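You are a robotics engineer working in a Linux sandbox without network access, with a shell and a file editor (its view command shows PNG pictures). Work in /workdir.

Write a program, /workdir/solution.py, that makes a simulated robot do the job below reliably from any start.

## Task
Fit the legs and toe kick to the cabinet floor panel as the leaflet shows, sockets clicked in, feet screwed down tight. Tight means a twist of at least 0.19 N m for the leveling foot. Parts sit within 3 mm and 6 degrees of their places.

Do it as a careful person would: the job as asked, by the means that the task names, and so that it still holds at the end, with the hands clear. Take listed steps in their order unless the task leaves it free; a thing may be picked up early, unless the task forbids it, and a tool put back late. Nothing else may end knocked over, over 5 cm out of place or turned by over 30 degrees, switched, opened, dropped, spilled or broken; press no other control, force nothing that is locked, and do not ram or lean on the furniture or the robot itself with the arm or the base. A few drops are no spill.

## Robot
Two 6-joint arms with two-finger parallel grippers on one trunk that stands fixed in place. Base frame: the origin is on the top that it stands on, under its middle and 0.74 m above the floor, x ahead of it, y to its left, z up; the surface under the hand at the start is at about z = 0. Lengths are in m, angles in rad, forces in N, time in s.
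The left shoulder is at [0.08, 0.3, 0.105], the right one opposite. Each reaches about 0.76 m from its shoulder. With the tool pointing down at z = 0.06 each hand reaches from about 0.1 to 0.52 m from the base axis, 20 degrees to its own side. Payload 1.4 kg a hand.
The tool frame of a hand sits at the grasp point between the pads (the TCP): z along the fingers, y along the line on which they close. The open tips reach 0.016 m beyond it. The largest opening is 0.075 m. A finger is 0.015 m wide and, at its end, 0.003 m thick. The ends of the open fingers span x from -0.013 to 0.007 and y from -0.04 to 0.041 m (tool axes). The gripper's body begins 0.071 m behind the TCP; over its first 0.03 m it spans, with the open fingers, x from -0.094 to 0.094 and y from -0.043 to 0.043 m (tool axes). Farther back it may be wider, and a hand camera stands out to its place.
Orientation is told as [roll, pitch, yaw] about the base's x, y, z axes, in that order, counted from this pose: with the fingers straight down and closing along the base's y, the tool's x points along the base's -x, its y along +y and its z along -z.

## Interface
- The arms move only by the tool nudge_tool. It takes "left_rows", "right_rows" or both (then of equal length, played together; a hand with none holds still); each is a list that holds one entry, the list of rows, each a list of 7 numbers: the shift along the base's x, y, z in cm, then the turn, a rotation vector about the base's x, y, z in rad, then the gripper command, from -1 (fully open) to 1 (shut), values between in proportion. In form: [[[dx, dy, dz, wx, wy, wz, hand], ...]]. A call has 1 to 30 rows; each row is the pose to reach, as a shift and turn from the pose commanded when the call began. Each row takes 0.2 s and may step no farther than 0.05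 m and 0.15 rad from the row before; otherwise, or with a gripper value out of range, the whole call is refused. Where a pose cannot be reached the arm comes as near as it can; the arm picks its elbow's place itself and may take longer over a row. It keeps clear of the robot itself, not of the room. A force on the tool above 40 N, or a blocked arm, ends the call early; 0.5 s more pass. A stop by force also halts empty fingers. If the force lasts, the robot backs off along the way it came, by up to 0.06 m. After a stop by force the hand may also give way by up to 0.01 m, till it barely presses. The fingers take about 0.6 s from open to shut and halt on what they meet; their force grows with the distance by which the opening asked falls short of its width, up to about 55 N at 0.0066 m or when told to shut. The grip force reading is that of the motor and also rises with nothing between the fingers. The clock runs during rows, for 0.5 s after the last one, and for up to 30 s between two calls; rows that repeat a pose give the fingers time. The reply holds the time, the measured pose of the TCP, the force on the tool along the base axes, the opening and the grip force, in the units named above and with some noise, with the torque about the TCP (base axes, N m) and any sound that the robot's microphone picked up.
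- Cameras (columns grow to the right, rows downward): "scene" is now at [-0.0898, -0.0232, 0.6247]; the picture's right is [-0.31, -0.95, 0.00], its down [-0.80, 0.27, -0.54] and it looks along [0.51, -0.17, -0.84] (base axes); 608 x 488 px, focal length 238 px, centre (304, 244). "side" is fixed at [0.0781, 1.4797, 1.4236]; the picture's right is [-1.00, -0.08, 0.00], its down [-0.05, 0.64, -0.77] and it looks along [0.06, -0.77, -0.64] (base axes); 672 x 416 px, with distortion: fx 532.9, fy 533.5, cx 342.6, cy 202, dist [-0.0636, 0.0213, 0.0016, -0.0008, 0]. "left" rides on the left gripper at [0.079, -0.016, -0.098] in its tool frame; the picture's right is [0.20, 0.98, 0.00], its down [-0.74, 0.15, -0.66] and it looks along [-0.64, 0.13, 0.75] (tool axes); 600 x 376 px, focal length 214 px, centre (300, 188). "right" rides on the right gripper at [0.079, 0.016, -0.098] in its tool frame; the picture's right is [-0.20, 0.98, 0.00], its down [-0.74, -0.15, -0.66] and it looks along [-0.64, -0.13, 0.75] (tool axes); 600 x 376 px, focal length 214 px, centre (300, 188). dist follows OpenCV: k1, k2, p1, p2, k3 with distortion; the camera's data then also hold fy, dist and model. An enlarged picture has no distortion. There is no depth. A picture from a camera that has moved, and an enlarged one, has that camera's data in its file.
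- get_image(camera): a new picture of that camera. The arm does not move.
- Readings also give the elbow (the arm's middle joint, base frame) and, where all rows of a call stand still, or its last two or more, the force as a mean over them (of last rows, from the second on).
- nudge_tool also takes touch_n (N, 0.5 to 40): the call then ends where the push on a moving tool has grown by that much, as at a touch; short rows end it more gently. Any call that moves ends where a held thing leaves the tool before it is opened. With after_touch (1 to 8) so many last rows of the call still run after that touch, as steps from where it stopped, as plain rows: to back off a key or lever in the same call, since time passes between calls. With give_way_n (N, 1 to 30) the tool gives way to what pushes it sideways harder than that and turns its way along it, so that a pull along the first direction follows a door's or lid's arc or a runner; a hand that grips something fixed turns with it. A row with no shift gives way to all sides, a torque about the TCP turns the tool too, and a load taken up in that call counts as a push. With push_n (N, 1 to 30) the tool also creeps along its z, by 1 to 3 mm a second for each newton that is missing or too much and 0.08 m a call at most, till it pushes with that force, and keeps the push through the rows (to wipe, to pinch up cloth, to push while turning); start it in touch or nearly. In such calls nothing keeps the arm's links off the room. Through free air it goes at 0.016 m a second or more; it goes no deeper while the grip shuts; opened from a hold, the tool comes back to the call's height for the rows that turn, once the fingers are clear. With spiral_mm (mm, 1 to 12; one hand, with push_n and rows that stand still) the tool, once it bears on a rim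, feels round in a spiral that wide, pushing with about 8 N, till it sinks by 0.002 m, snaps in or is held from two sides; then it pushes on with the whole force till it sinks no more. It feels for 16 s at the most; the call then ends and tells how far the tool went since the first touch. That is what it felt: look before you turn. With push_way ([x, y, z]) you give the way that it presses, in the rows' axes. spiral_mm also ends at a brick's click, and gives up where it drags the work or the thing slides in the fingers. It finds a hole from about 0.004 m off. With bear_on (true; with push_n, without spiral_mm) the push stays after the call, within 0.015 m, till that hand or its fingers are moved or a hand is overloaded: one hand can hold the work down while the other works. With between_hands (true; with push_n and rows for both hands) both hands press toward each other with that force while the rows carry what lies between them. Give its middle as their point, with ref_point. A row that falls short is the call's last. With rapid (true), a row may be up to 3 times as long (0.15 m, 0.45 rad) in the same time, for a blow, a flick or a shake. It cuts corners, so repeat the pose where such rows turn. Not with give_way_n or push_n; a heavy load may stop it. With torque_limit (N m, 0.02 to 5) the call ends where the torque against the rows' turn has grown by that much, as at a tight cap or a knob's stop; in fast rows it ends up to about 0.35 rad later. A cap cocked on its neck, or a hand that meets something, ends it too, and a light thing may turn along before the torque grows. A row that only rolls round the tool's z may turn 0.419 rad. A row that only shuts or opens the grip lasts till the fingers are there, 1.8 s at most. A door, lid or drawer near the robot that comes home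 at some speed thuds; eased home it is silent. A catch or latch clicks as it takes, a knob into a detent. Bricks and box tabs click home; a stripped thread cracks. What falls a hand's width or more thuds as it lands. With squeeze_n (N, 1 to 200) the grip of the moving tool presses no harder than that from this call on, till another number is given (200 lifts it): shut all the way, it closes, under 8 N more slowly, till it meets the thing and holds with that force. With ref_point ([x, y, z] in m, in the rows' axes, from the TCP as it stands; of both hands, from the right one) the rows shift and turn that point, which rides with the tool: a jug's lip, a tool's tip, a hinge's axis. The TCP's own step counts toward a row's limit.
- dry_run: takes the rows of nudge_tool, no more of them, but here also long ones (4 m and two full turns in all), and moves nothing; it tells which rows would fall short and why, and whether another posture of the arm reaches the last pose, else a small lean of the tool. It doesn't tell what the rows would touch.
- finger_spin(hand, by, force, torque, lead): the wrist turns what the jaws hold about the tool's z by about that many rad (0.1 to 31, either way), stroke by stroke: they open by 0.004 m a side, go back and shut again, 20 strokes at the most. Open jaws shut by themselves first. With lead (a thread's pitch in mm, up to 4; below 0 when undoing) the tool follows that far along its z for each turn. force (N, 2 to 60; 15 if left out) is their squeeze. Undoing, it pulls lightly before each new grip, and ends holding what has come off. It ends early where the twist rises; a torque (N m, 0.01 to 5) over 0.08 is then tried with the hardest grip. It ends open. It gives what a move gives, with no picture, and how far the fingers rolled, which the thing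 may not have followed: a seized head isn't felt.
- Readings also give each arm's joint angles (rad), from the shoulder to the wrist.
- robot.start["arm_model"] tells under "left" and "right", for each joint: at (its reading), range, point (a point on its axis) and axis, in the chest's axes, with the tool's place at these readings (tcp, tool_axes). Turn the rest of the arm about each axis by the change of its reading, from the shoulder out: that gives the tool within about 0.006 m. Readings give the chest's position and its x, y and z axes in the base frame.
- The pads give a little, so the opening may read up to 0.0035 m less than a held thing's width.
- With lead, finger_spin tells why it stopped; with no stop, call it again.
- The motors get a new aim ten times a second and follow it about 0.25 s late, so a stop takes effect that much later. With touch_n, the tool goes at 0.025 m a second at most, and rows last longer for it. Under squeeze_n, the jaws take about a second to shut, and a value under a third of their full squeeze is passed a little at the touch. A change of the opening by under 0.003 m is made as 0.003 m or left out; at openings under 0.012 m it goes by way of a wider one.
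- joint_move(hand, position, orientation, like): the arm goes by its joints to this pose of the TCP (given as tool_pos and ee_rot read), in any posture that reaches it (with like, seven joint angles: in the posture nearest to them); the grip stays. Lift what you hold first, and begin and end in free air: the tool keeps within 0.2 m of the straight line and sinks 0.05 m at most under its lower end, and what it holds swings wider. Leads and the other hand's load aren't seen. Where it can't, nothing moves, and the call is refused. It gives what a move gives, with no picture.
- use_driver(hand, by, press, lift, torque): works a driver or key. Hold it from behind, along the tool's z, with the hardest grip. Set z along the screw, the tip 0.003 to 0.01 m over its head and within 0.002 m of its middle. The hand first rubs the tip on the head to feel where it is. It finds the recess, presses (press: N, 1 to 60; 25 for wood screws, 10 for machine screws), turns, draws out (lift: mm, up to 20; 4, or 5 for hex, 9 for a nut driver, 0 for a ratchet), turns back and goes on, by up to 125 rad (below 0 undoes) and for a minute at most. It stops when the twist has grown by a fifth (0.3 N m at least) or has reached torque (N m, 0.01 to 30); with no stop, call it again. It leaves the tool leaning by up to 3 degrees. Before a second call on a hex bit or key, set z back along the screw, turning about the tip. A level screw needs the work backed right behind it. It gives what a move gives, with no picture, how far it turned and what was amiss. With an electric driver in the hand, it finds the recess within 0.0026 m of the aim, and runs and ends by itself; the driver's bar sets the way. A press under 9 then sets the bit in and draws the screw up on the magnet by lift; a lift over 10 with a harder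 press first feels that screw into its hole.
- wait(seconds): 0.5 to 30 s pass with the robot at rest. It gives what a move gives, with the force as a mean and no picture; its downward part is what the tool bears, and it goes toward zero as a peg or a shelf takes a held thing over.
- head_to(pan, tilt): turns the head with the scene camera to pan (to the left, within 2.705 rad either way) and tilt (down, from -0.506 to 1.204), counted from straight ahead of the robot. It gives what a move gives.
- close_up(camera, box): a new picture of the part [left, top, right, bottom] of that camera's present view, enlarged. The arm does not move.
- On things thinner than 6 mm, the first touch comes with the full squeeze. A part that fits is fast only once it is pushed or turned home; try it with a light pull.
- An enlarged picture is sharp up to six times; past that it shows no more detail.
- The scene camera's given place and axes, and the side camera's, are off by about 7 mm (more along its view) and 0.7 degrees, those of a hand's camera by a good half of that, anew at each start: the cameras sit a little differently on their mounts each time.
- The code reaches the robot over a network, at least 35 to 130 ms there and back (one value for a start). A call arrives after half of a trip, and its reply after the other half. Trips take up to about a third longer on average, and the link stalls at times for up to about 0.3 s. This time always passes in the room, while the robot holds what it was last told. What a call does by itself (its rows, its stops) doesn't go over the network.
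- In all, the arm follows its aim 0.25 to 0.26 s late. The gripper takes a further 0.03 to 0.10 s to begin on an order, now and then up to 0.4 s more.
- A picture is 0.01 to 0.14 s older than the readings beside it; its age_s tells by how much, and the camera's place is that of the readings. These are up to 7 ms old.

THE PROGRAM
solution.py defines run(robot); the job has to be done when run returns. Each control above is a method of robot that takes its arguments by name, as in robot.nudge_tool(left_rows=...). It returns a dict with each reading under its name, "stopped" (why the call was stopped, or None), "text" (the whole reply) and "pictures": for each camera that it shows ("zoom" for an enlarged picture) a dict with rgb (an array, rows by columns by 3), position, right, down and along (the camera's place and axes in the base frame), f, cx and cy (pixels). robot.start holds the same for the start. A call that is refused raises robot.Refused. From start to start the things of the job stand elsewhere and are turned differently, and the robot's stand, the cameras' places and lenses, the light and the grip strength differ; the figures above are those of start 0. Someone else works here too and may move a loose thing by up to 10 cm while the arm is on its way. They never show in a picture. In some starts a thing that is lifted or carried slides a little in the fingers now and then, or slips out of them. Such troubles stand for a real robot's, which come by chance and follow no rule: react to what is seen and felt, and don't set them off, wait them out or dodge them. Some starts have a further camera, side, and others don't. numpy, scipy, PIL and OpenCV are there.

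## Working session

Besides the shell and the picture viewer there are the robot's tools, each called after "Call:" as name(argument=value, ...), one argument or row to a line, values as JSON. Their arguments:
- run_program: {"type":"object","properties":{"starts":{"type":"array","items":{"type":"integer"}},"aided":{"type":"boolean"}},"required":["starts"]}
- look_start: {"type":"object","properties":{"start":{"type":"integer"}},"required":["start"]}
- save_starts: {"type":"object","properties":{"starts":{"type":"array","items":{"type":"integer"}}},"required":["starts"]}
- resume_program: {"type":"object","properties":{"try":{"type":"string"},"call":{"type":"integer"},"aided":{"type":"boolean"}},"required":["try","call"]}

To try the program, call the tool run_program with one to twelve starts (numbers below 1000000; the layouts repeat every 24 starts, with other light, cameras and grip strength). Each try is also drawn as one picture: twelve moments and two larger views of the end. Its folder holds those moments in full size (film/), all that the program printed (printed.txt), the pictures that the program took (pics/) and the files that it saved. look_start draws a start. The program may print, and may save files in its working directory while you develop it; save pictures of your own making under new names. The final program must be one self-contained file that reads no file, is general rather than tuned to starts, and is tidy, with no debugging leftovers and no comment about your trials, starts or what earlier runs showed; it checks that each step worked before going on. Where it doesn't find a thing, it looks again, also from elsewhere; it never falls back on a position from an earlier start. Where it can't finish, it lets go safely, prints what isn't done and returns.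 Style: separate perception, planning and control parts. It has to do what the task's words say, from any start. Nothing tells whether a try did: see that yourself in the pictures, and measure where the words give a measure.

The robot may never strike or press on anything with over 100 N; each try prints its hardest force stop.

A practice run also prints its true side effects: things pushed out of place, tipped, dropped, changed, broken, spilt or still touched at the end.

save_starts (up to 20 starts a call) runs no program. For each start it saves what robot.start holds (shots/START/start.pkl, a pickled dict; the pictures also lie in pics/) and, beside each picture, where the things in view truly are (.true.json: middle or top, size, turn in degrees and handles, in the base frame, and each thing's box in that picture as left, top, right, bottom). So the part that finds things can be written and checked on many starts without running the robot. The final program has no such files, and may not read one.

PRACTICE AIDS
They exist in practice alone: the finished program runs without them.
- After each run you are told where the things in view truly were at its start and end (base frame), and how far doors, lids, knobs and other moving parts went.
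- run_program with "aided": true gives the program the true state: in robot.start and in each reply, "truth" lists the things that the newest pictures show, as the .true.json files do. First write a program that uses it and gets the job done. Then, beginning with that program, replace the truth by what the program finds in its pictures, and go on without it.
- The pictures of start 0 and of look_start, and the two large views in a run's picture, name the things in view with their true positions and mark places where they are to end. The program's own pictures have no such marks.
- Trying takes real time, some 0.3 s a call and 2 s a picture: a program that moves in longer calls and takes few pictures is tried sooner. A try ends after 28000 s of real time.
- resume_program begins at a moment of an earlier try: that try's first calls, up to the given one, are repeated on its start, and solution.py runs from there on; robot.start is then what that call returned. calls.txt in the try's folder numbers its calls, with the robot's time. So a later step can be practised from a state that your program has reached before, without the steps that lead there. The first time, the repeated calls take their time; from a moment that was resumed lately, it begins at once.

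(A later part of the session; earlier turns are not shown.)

Call:
run_program(
  starts=[1,2],
  aided=true,
)

```text
start 1: the program crashed; ended at 37 s after 13 calls; force stops 0; side effects: none; picture: runs/009_start1/film.png
truly, at the start (base frame, m): leg post middle [0.21, -0.425, 0.057], turned -90.0 degrees; leg post middle [0.28, -0.425, 0.057], turned -90.0 degrees; leg post middle [0.35, -0.425, 0.057], turned -90.0 degrees; leg post middle [0.42, -0.425, 0.057], turned -90.0 degrees; kick board clip middle [0.399, 0.171, 0.015], turned -74.0 degrees; kick board clip middle [0.392, 0.279, 0.015], turned -89.0 degrees; toe kick board middle [0.365, 0.08, 0.042], turned 0.0 degrees; leg socket middle [0.149, 0.159, 0.019], turned -90.0 degrees; leveling foot middle [0.113, -0.508, 0.02], turned -76.0 degrees; leg socket middle [0.195, 0.249, 0.019], turned -96.0 degrees; leveling foot middle [0.109, -0.594, 0.02], turned -56.0 degrees; leg socket middle [0.285, 0.158, 0.019], turned -79.0 degrees; leveling foot middle [0.378, -0.549, 0.02], turned -77.0 degrees; leg socket middle [0.289, 0.273, 0.019], turned -31.0 degrees; leveling foot middle [0.264, -0.51, 0.02], turned -72.0 degrees; screw box middle [0.358, -0.891, 0.238], turned -86.0 degrees
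truly, at the end (base frame, m): leg post middle [0.21, -0.425, 0.057], turned -90.0 degrees; leg post middle [0.28, -0.425, 0.057], turned -90.0 degrees; kick board clip middle [0.399, 0.171, 0.015], turned -74.0 degrees; kick board clip middle [0.392, 0.279, 0.015], turned -89.0 degrees; toe kick board middle [0.365, 0.08, 0.042], turned 0.0 degrees; leg socket middle [0.149, 0.159, 0.019], turned -90.0 degrees; leveling foot middle [0.113, -0.508, 0.02], turned -76.0 degrees; leg socket middle [0.195, 0.249, 0.019], turned -96.0 degrees; leveling foot middle [0.109, -0.594, 0.02], turned -56.0 degrees; leg socket middle [0.285, 0.158, 0.019], turned -79.0 degrees; leg socket middle [0.289, 0.273, 0.019], turned -31.0 degrees; leveling foot middle [0.264, -0.51, 0.02], turned -72.0 degrees; cabinet floor panel middle [0.3, -0.17, 0.009], turned -90.0 degrees
Traceback (most recent call last):
  File "solution.py", line 1369, in run
    Job(robot).first_survey()
    ~~~~~~~~~~~~~~~~~~~~~~~^^
  File "solution.py", line 1363, in first_survey
    self.survey({hand: ahead * (reach[hand] < 0.52) * (1.0 + shared) for hand in HANDS}, 10)
    ~~~~~~~~~~~^^^^^^^^^^^^^^^^^^^^^^^^^^^^^^^^^^^^^^^^^^^^^^^^^^^^^^^^^^^^^^^^^^^^^^^^^^^^^
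  File "solution.py", line 1348, in survey
    self.arms[hand].travel(posture, extra=[(UNSEEN, pose())])
    ~~~~~~~~~~~~~~~~~~~~~~^^^^^^^^^^^^^^^^^^^^^^^^^^^^^^^^^^^
  File "solution.py", line 1303, in travel
    stopped = self.follow(corners, grips=None if opening is None else grip_command(opening))
  File "solution.py", line 1291, in follow
    stopped = self.send(self.aims_along(postures, pace), grips, **options)
  File "solution.py", line 1268, in send
    self.take(self.robot.nudge_tool(**{self.hand + "_rows": [np.c_[steps, grips[batch]].tolist()]}, **options))
              ~~~~~~~~~~~~~~~~~~~~~^^^^^^^^^^^^^^^^^^^^^^^^^^^^^^^^^^^^^^^^^^^^^^^^^^^^^^^^^^^^^^^^^^^^^^^^^^^
  File "solution.py", line 1386, in f
    t=time.time(); DEVS.n+=1; r=getattr(s.r,name)(**kw); s.dump(name,kw,r,time.time()-t); return r
                                ~~~~~~~~~~~~~~~~~^^^^^^
Refused: row 1 steps farther than a row can; nothing moved

start 2: the program crashed; ended at 47 s after 19 calls; force stops 0; side effects: none; picture: runs/009_start2/film.png
truly, at the start (base frame, m): leg post middle [0.16, -0.475, 0.057], turned -90.0 degrees; leg post middle [0.23, -0.475, 0.057], turned -90.0 degrees; leg post middle [0.3, -0.475, 0.057], turned -90.0 degrees; leg post middle [0.37, -0.475, 0.057], turned -90.0 degrees; kick board clip middle [0.434, 0.118, 0.015], turned -74.0 degrees; kick board clip middle [0.231, 0.242, 0.015], turned -77.0 degrees; toe kick board middle [0.315, 0.03, 0.042], turned 0.0 degrees; leg socket middle [0.113, 0.096, 0.019], turned -97.0 degrees; leveling foot middle [0.045, -0.485, 0.02], turned -121.0 degrees; leg socket middle [0.022, 0.151, 0.019], turned -116.0 degrees; leveling foot middle [0.152, -0.672, 0.02], turned -84.0 degrees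; leg socket middle [0.225, 0.104, 0.019], turned -74.0 degrees; leveling foot middle [0.363, -0.554, 0.02], turned -78.0 degrees; leg socket middle [0.134, 0.194, 0.019], turned -41.0 degrees; leveling foot middle [0.195, -0.59, 0.02], turned -73.0 degrees; cabinet base leaflet middle [0.557, -0.327, 0.133], turned -92.0 degrees
truly, at the end (base frame, m): leg post middle [0.16, -0.475, 0.057], turned -90.0 degrees; leg post middle [0.23, -0.475, 0.057], turned -90.0 degrees; leg post middle [0.3, -0.475, 0.057], turned -90.0 degrees; leg post middle [0.37, -0.475, 0.057], turned -90.0 degrees; kick board clip middle [0.434, 0.118, 0.015], turned -74.0 degrees; kick board clip middle [0.231, 0.242, 0.015], turned -77.0 degrees; toe kick board middle [0.315, 0.03, 0.042], turned 0.0 degrees; leg socket middle [0.113, 0.096, 0.019], turned -97.0 degrees; leveling foot middle [0.045, -0.485, 0.02], turned -121.0 degrees; leg socket middle [0.022, 0.151, 0.019], turned -116.0 degrees; leveling foot middle [0.152, -0.672, 0.02], turned -84.0 degrees; leg socket middle [0.225, 0.104, 0.019], turned -74.0 degrees; leveling foot middle [0.363, -0.554, 0.02], turned -78.0 degrees; leg socket middle [0.134, 0.194, 0.019], turned -41.0 degrees; leveling foot middle [0.195, -0.59, 0.02], turned -73.0 degrees; cabinet floor panel middle [0.25, -0.22, 0.009], turned -90.0 degrees
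Traceback (most recent call last):
  File "solution.py", line 1369, in run
    Job(robot).first_survey()
    ~~~~~~~~~~~~~~~~~~~~~~~^^
  File "solution.py", line 1363, in first_survey
    self.survey({hand: ahead * (reach[hand] < 0.52) * (1.0 + shared) for hand in HANDS}, 10)
    ~~~~~~~~~~~^^^^^^^^^^^^^^^^^^^^^^^^^^^^^^^^^^^^^^^^^^^^^^^^^^^^^^^^^^^^^^^^^^^^^^^^^^^^^
  File "solution.py", line 1348, in survey
    self.arms[hand].travel(posture, extra=[(UNSEEN, pose())])
    ~~~~~~~~~~~~~~~~~~~~~~^^^^^^^^^^^^^^^^^^^^^^^^^^^^^^^^^^^
  File "solution.py", line 1303, in travel
    stopped = self.follow(corners, grips=None if opening is None else grip_command(opening))
  File "solution.py", line 1291, in follow
    stopped = self.send(self.aims_along(postures, pace), grips, **options)
  File "solution.py", line 1268, in send
    self.take(self.robot.nudge_tool(**{self.hand + "_rows": [np.c_[steps, grips[batch]].tolist()]}, **options))
              ~~~~~~~~~~~~~~~~~~~~~^^^^^^^^^^^^^^^^^^^^^^^^^^^^^^^^^^^^^^^^^^^^^^^^^^^^^^^^^^^^^^^^^^^^^^^^^^^
  File "solution.py", line 1386, in f
    t=time.time(); DEVS.n+=1; r=getattr(s.r,name)(**kw); s.dump(name,kw,r,time.time()-t); return r
                                ~~~~~~~~~~~~~~~~~^^^^^^
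Refused: row 1 steps farther than a row can; nothing moved
```

```bash
cd /workdir; grep -v ' try ' runs/009_start1/out.txt; grep ' try ' runs/009_start1/out.txt | head -70
```

```text
[0 0s] mount left 0.8409319761153449
[0 0s] mount right 0.7966509941480557
[1 2s]   move left t 3.1 tool [251.7  40.7 197.2] lead [  1 -10   4  -9   8   2] F [ 4.3 -6.   4.9] T [0.01, 0.18, -0.06] w 0.0751  
[2 4s]     FOUND toe kick board q 0.91 n 260 s 4.1 d 0.36 [395  76   4] True err [30.3 -3.8 -0.1] yaw 0.4 tilt 0/0.0
[2 5s]     FOUND leaflet q 0.87 n 96 s 0.1 d 0.58 [ 515 -248    0] True 
[2 8s]     FOUND kick board clip q 0.84 n 112 s 16.7 d 0.35 [385 159   0] True err [ -0.1 -12.3   0.2] yaw -16.0 tilt 0/0.1
[2 8s] missing ['floor panel', 'leg socket', 'leg socket', 'leg socket', 'leg socket', 'kick board clip', 'leg post', 'leg post', 'leg post', 'leg post', 'leveling foot', 'leveling foot', 'leveling foot', 'leveling foot']
[3 14s]   move right t 12.6 tool [206.6 -96.2 192.4] lead [  6   6  -9 -16  14  11] F [-1.1 -3.4 -3.2] T [-0.05, 0.14, 0.09] w 0.0751  
[4 15s]     track toe kick board q 0.82 n 260 s 2.0 d 0.44 [359  66 -15] True err [ -4.3 -12.5 -18.7] yaw 2.8 tilt 0/3.8
[4 15s]     track leaflet q 0.83 n 81 s 10.2 d 0.47 [ 511 -226    4] True 
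[4 15s]     FOUND floor panel q 0.78 n 260 s 5.1 d 0.33 [ 319 -183    0] True err [ 18.6 -12.7   0.2] yaw 1.5 tilt 0/0.2
[4 17s] missing ['leg socket', 'leg socket', 'leg socket', 'leg socket', 'kick board clip', 'leg post', 'leg post', 'leg post', 'leg post', 'leveling foot', 'leveling foot', 'leveling foot', 'leveling foot']
[5 20s]   move left t 17.1 tool [214.1 210.2 194. ] lead [ -7  -4   6  13   7 -10] F [ 2.9 -3.   3.5] T [-0.11, 0.02, 0.06] w 0.0751  
[6 21s]     track floor panel q 0.80 n 260 s 12.6 d 0.55 [ 311 -178    5] True err [11.2 -8.   4.9] yaw 1.2 tilt 0/0.9
[6 21s]     track kick board clip q 0.74 n 112 s 9.5 d 0.38 [389 163   0] True err [ 4.5 -7.3  0.3] yaw -15.2 tilt 0/0.2
[6 21s]     track toe kick board q 0.80 n 260 s 6.8 d 0.40 [368  73   4] True err [ 3.4 -7.6  0.1] yaw 1.2 tilt 0/0.5
[6 21s]     track leaflet q 0.68 n 63 s 0.8 d 0.65 [ 497 -199    1] True 
[6 23s]     FOUND leg socket q 0.79 n 87 s 0.1 d 0.29 [150 148   0] True err [  1.2 -11.4  -0. ] yaw -0.0 tilt 0/0.1
[6 23s]     FOUND kick board clip q 0.77 n 112 s 1.0 d 0.36 [379 273   0] True err [ 1.4 -5.9 -0.2] yaw -1.0 tilt 0/0.1
[6 23s]     FOUND leg socket q 0.76 n 109 s 0.2 d 0.31 [290 265   0] True err [ 0.8 -8.   0.2] yaw 1.1 tilt 0/0.1
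[6 23s]     FOUND leg socket q 0.73 n 108 s 0.5 d 0.33 [287 149   0] True err [ 2.2 -9.  -0. ] yaw -10.9 tilt 0/0.1
[6 23s] missing ['leg socket', 'leg post', 'leg post', 'leg post', 'leg post', 'leveling foot', 'leveling foot', 'leveling foot', 'leveling foot']
[7 27s]   move right t 23.4 tool [ 289.4 -379.2  186.3] lead [-11  -3  -1   8 -14   0] F [ 0.1  0.9 -0.6] T [-0.09, -0.07, 0.0] w 0.0751  
[8 28s]     track floor panel q 0.83 n 118 s 6.2 d 0.31 [ 294 -171   -3] True err [-6.2 -0.7 -2.5] yaw 0.8 tilt 0/1.0
[8 28s]     track leaflet q 0.85 n 48 s 52.3 d 0.37 [ 492 -190    1] False 
[8 29s]     FOUND leg post q 0.71 n 118 s 0.9 d 0.32 [ 217 -433    4] True err [ 7.  -8.4 -0.6] yaw 0.0 tilt 0/0.1
[8 29s]     FOUND leg post q 0.67 n 120 s 2.2 d 0.35 [ 426 -433    4] True err [ 5.9 -7.4 -0.5] yaw 0.0 tilt 0/0.1
[8 30s]     FOUND leg post q 0.67 n 119 s 1.0 d 0.33 [ 356 -432    5] True err [ 6.2 -7.2  0. ] yaw -0.0 tilt 0/0.2
[8 30s]     FOUND leg post q 0.64 n 118 s 3.0 d 0.32 [ 287 -434    4] True err [ 6.8 -9.5 -0.7] yaw 0.0 tilt 0/0.4
[8 30s]     FOUND leveling foot q 0.64 n 84 s 0.1 d 0.45 [ 118 -603    2] True err [ 8.9 -8.5  2. ] yaw -4.0 tilt 0/0.4
[8 30s]     FOUND leveling foot q 0.61 n 92 s 0.2 d 0.39 [ 121 -517    1] True err [ 8.4 -9.3  1.3] yaw -4.0 tilt 0/0.2
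[8 30s]     FOUND leveling foot q 0.55 n 90 s 2.0 d 0.41 [ 386 -559    0] True err [  8.3 -10.1  -0.4] yaw -2.9 tilt 0/0.5
[8 30s] missing ['leg socket', 'leveling foot']
[9 34s]   move left t 30.3 tool [240.4 388.6 185.4] lead [-4  6  7 -7 -8  9] F [ 0.7 -0.1  3. ] T [0.04, 0.12, -0.06] w 0.0751  
[10 36s] missing ['leg socket', 'leveling foot']
[11 39s]   move right t 35.7 tool [ 73.4 -87.4 185.4] lead [  3  17   3 -16   3 -15] F [2.6 0.9 1.4] T [-0.05, 0.07, 0.06] w 0.0751  
[12 40s]     track floor panel q 0.79 n 260 s 5.4 d 0.41 [ 306 -178   -1] True err [ 6.2 -7.9 -0.7] yaw 0.8 tilt 0/0.2
[12 40s]     track toe kick board q 0.81 n 184 s 1.0 d 0.51 [369  73   4] True err [ 3.7 -7.4 -0.4] yaw 0.6 tilt 0/0.4
[12 40s]     track leaflet q 0.92 n 44 s 0.6 d 0.56 [ 496 -198    2] True 
[12 41s] missing ['leg socket', 'leveling foot']
[2 3s]     try toe kick board None
[2 3s]     try toe kick board None
[2 4s]     try toe kick board q 0.91 n 260 s 4.1 d 0.36 [407  75 -10] None err [ 42.2  -5.2 -14. ] yaw 0.6 tilt 0/0.4
[2 4s]     try toe kick board None
[2 4s]     try toe kick board None
[2 4s]     try leaflet q 0.62 n 96 s 0.8 d 0.71 [ 364 -505    3] None 
[2 4s]     try leaflet q 0.87 n 96 s 0.1 d 0.58 [ 515 -249    1] None 
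[2 4s]     try leaflet q 0.87 n 98 s 0.9 d 0.59 [ 519 -260   -3] None 
[2 4s]     try leaflet q 0.51 n 217 s 13.0 d 0.67 [758 -23  -2] None 
[2 5s]     try leaflet q 0.41 n 218 s 5.6 d 0.45 [495   6  -1] None 
[2 5s]     try leg socket q 0.44 n 109 s 0.5 d 0.37 [399 172  -2] [0.29 0.53 0.53] err [114.5  14.5  -1.8] yaw -11.1 tilt 0/0.2
[2 5s]     try leg socket q 0.44 n 83 s 0.6 d 0.48 [531 -10  -1] [0.07 1.15 0.14] err [ 246.4 -167.7   -0.6] yaw -10.8 tilt 0/0.2
[2 5s]     try leg socket q 0.46 n 85 s 1.1 d 0.48 [529  -8   0] [0.07 1.14 0.14] err [ 244.3 -166.1    0.4] yaw -11.4 tilt 0/0.1
[2 5s]     try leg socket q 0.44 n 91 s 1.6 d 0.48 [529  -5   0] [0.07 1.11 0.15] err [ 243.5 -162.5    0.4] yaw -11.2 tilt 0/0.1
[2 5s]     try leg socket q 0.42 n 109 s 1.3 d 0.35 [373 166   1] [0.47 0.27 0.71] err [88.1  8.2  0.9] yaw -10.8 tilt 0/0.4
[2 6s]     try kick board clip q 0.84 n 112 s 16.4 d 0.35 [379 168  11] [0.3  1.01 0.5 ] err [-5.9 -3.4 10.7] yaw -15.9 tilt 0/0.3
[2 6s]     try kick board clip q 0.42 n 75 s 0.4 d 0.50 [553 -15   1] [0.07 1.1  0.14] err [ 168.4 -186.3    1.4] yaw -15.9 tilt 0/0.2
[2 6s]     try kick board clip q 0.84 n 112 s 19.2 d 0.35 [379 168  11] [0.3  1.01 0.5 ] err [-5.8 -3.3 10.6] yaw -15.5 tilt 0/0.3
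[2 6s]     try kick board clip q 0.84 n 112 s 16.7 d 0.35 [379 168  11] [0.3  1.02 0.5 ] err [-6.  -3.5 10.8] yaw -15.9 tilt 0/0.3
[2 7s]     try leveling foot q 0.40 n 86 s 0.8 d 0.35 [369 161  -1] [0.39 0.26 0.61] err [104.7 671.4  -0.9] yaw 2.0 tilt 0/0.5
[2 7s]     try leveling foot q 0.40 n 86 s 1.8 d 0.35 [369 161  -1] [0.4  0.26 0.61] err [105.  671.6  -1.2] yaw 1.6 tilt 0/0.4
[4 15s]     try floor panel q 0.78 n 260 s 5.1 d 0.33 [ 318 -183    3] None err [ 17.7 -13.3   2.8] yaw 1.5 tilt 0/0.9
[4 15s]     try floor panel q 0.53 n 260 s 1.8 d 0.49 [ 538 -177   -1] None err [237.7  -7.   -1.2] yaw 2.0 tilt 0/0.8
[4 15s]     try leg socket q 0.60 n 115 s 0.2 d 0.41 [159 142   0] [-0.02  1.39 -0.04] err [  9.8 -17.2  -0.1] yaw -0.0 tilt 0/0.1
[4 15s]     try leg socket q 0.38 n 122 s 0.0 d 0.49 [203 231   0] [-0.02  1.22 -0.05] err [  7.7 -17.8  -0.1] yaw 6.0 tilt 0/0.0
[4 16s]     try kick board clip q 0.41 n 112 s 1.3 d 0.43 [165 165  -2] [-0.02  0.8  -0.05] err [-220.    -5.6   -1.7] yaw -16.1 tilt 0/0.3
[4 16s]     try kick board clip q 0.37 n 112 s 0.0 d 0.40 [159 125   0] [-0.02  0.66 -0.05] err [-226.2  -46.     0.1] yaw -16.0 tilt 0/0.0
[4 17s]     try leg post q 0.38 n 76 s 0.1 d 0.45 [ 474 -296    4] [0.09 0.57 0.24] err [ 54.  128.7  -0.4] yaw -0.0 tilt 0/0.1
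[4 17s]     try leg post None
[4 17s]     try leveling foot q 0.37 n 71 s 0.4 d 0.47 [ 485 -308    0] [0.   1.12 0.02] err [107.1 240.7  -0.2] yaw -2.9 tilt 0/0.2
[6 21s]     try leg socket q 0.76 n 109 s 0.2 d 0.31 [290 265   0] [0.02 0.45 0.03] err [ 1.4 -8.  -0.5] yaw 1.0 tilt 0/0.1
[6 21s]     try leg socket q 0.73 n 108 s 0.5 d 0.33 [288 149  -1] [0.03 0.49 0.05] err [ 2.7 -9.2 -0.6] yaw -11.0 tilt 0/0.0
[6 21s]     try leg socket q 0.79 n 87 s 0.1 d 0.29 [150 148   0] [0.03 0.51 0.05] err [  1.2 -11.4  -0. ] yaw -0.0 tilt 0/0.1
[6 21s]     try leg socket q 0.39 n 110 s 0.2 d 0.35 [362 270   0] [0.38 0.52 0.58] err [72.9 -3.1  0.4] yaw 1.0 tilt 0/0.0
[6 21s]     try leg socket q 0.76 n 109 s 3.4 d 0.31 [290 265   0] [0.03 0.45 0.03] err [ 1.3 -8.  -0.4] yaw 0.8 tilt 0/0.1
[6 21s]     try leg socket q 0.73 n 109 s 4.7 d 0.33 [288 149  -1] [0.03 0.49 0.05] err [ 2.6 -9.2 -0.5] yaw -11.0 tilt 0/0.0
[6 22s]     try kick board clip q 0.77 n 112 s 1.0 d 0.36 [380 273  -1] [0.27 0.98 0.46] err [ 2.  -6.  -0.9] yaw -1.0 tilt 0/0.1
[6 22s]     try kick board clip q 0.42 n 103 s 0.8 d 0.29 [148 140   1] [0.03 0.52 0.03] err [-236.3  -30.5    0.6] yaw -16.0 tilt 0/0.1
[6 22s]     try kick board clip q 0.40 n 111 s 0.5 d 0.32 [283 152   1] [0.02 0.3  0.03] err [-101.9  -18.5    0.6] yaw -16.0 tilt 0/0.1
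[6 22s]     try kick board clip q 0.38 n 111 s 0.2 d 0.31 [292 263   0] [0.03 0.36 0.03] err [-85.7 -16.    0.1] yaw -1.0 tilt 0/0.0
[6 22s]     try kick board clip q 0.38 n 111 s 3.9 d 0.31 [292 263   0] [0.03 0.35 0.03] err [-85.9 -16.1   0.2] yaw -1.2 tilt 0/0.0
[6 22s]     try kick board clip q 0.76 n 112 s 9.5 d 0.36 [379 273  -1] [0.27 0.98 0.46] err [ 1.7 -6.1 -0.7] yaw -1.4 tilt 0/0.1
[6 22s]     try kick board clip q 0.46 n 42 s 0.2 d 0.27 [197 238   0] [0.27 0.98 0.46] err [-180.8  -40.7    0. ] yaw -0.9 tilt 0/0.0
[6 22s]     try kick board clip q 0.42 n 105 s 2.2 d 0.29 [154 145  -1] [0.03 0.51 0.04] err [-230.9  -25.9   -1.1] yaw -15.8 tilt 0/0.2
[6 23s]     try leveling foot q 0.44 n 83 s 0.2 d 0.32 [279 154   0] [0.03 0.32 0.02] err [ 14.8 663.5  -0.1] yaw 2.0 tilt 0/0.1
[6 23s]     try leveling foot q 0.43 n 78 s 0.9 d 0.30 [282 263   0] [0.04 0.22 0.05] err [ 17.6 773.    0.3] yaw 1.9 tilt 0/0.0
[6 23s]     try leveling foot q 0.51 n 49 s 1.1 d 0.29 [148 154  -1] [0.04 0.22 0.05] err [ 34.5 661.8  -1.2] yaw -3.9 tilt 0/0.2
[8 28s]     try leg socket q 0.39 n 92 s 0.1 d 0.48 [ 100 -638   -1] [-0.    1.09  0.02] err [ -48.8 -797.3   -0.8] yaw 0.0 tilt 0/0.1
[8 28s]     try leg socket q 0.35 n 109 s 0.4 d 0.33 [ 362 -443    0] [0.04 0.45 0.05] err [  77.2 -601.3    0.2] yaw -11.0 tilt 0/0.1
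[8 28s]     try leg socket q 0.36 n 110 s 4.3 d 0.41 [ 108 -539    5] [-0.    1.02 -0.  ] err [ -40.8 -697.2    4.9] yaw -0.0 tilt 0/1.1
[8 29s]     try leg post q 0.71 n 118 s 0.9 d 0.32 [ 217 -433    3] [-0.    0.67 -0.01] err [ 7.1 -8.9 -1.5] yaw 0.0 tilt 0/0.4
[8 29s]     try leg post q 0.67 n 120 s 2.2 d 0.35 [ 426 -433    2] [ 0.01  0.57 -0.01] err [ 6.4 -7.7 -2.3] yaw 0.0 tilt 0/0.3
[8 29s]     try leg post q 0.64 n 118 s 3.0 d 0.32 [ 287 -434    2] [-0.    0.66  0.  ] err [  6.9 -10.1  -2.6] yaw 0.0 tilt 0/0.9
[8 29s]     try leg post q 0.67 n 119 s 1.0 d 0.33 [ 356 -432    3] [0.01 0.52 0.02] err [ 6.4 -7.7 -1.7] yaw 0.0 tilt 0/0.5
[8 29s]     try leg post q 0.38 n 106 s 0.8 d 0.32 [ 252 -437    3] [-0.    1.38  0.02] err [-27.5 -11.9  -1.6] yaw 0.0 tilt 0/0.4
[8 29s]     try leg post q 0.71 n 27 s 4.7 d 0.52 [ 252 -730   10] [-0.    1.38  0.02] err [ -27.7 -304.6    5.5] yaw -0.1 tilt 0/0.8
[8 29s]     try leveling foot q 0.64 n 84 s 0.1 d 0.45 [ 118 -603    0] [-0.01  1.04 -0.01] err [ 8.8 -8.9 -0.4] yaw -4.0 tilt 0/0.1
[8 29s]     try leveling foot q 0.61 n 92 s 0.2 d 0.39 [ 121 -518    0] [-0.    1.02 -0.  ] err [ 8.  -9.6 -0.1] yaw -4.1 tilt 0/0.2
[8 29s]     try leveling foot q 0.55 n 90 s 2.0 d 0.41 [ 386 -559   -3] [ 0.    1.   -0.01] err [  8.1 -10.6  -3. ] yaw -2.9 tilt 0/0.8
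[10 35s]     try leg socket q 0.36 n 118 s 6.3 d 0.48 [191 703   7] [0.17 0.88 0.39] err [-97.6 429.7   7.5] yaw 1.0 tilt 0/1.0
[10 35s]     try leg socket q 0.41 n 109 s 15.8 d 0.47 [194 693  14] [0.17 0.87 0.38] err [-95.  419.4  14.3] yaw 1.3 tilt 0/2.0
[10 35s]     try leg socket q 0.36 n 75 s 0.6 d 0.38 [ 29 251   0] [0.03 0.91 0.05] err [-119.9   92.6    0.2] yaw 0.0 tilt 0/0.5
[10 35s]     try leveling foot q 0.41 n 81 s 0.7 d 0.34 [ 86 290   1] [0.02 0.62 0.02] err [-26.9 798.    1. ] yaw -4.0 tilt 0/0.4
[10 35s]     try leveling foot q 0.35 n 93 s 0.5 d 0.47 [147 669  -1] [0.15 0.81 0.36] err [  34.  1176.8   -1.5] yaw -4.0 tilt 0/0.2
[12 40s]     try leg socket q 0.40 n 38 s 6.8 d 0.49 [175 204   1] [0.   0.32 0.02] err [-20.  -45.    0.6] yaw 5.9 tilt 0/0.1
[12 40s]     try leg socket q 0.36 n 78 s 0.1 d 0.41 [133 110   0] [ 0.    0.31 -0.  ] err [-16.5 -49.5   0.3] yaw 0.0 tilt 0/0.1
[12 41s]     try leveling foot q 0.48 n 25 s 3.5 d 0.49 [167 203   0] [0.01 0.44 0.01] err [ 53.7 711.5   0.3] yaw -4.0 tilt 0/0.0
```

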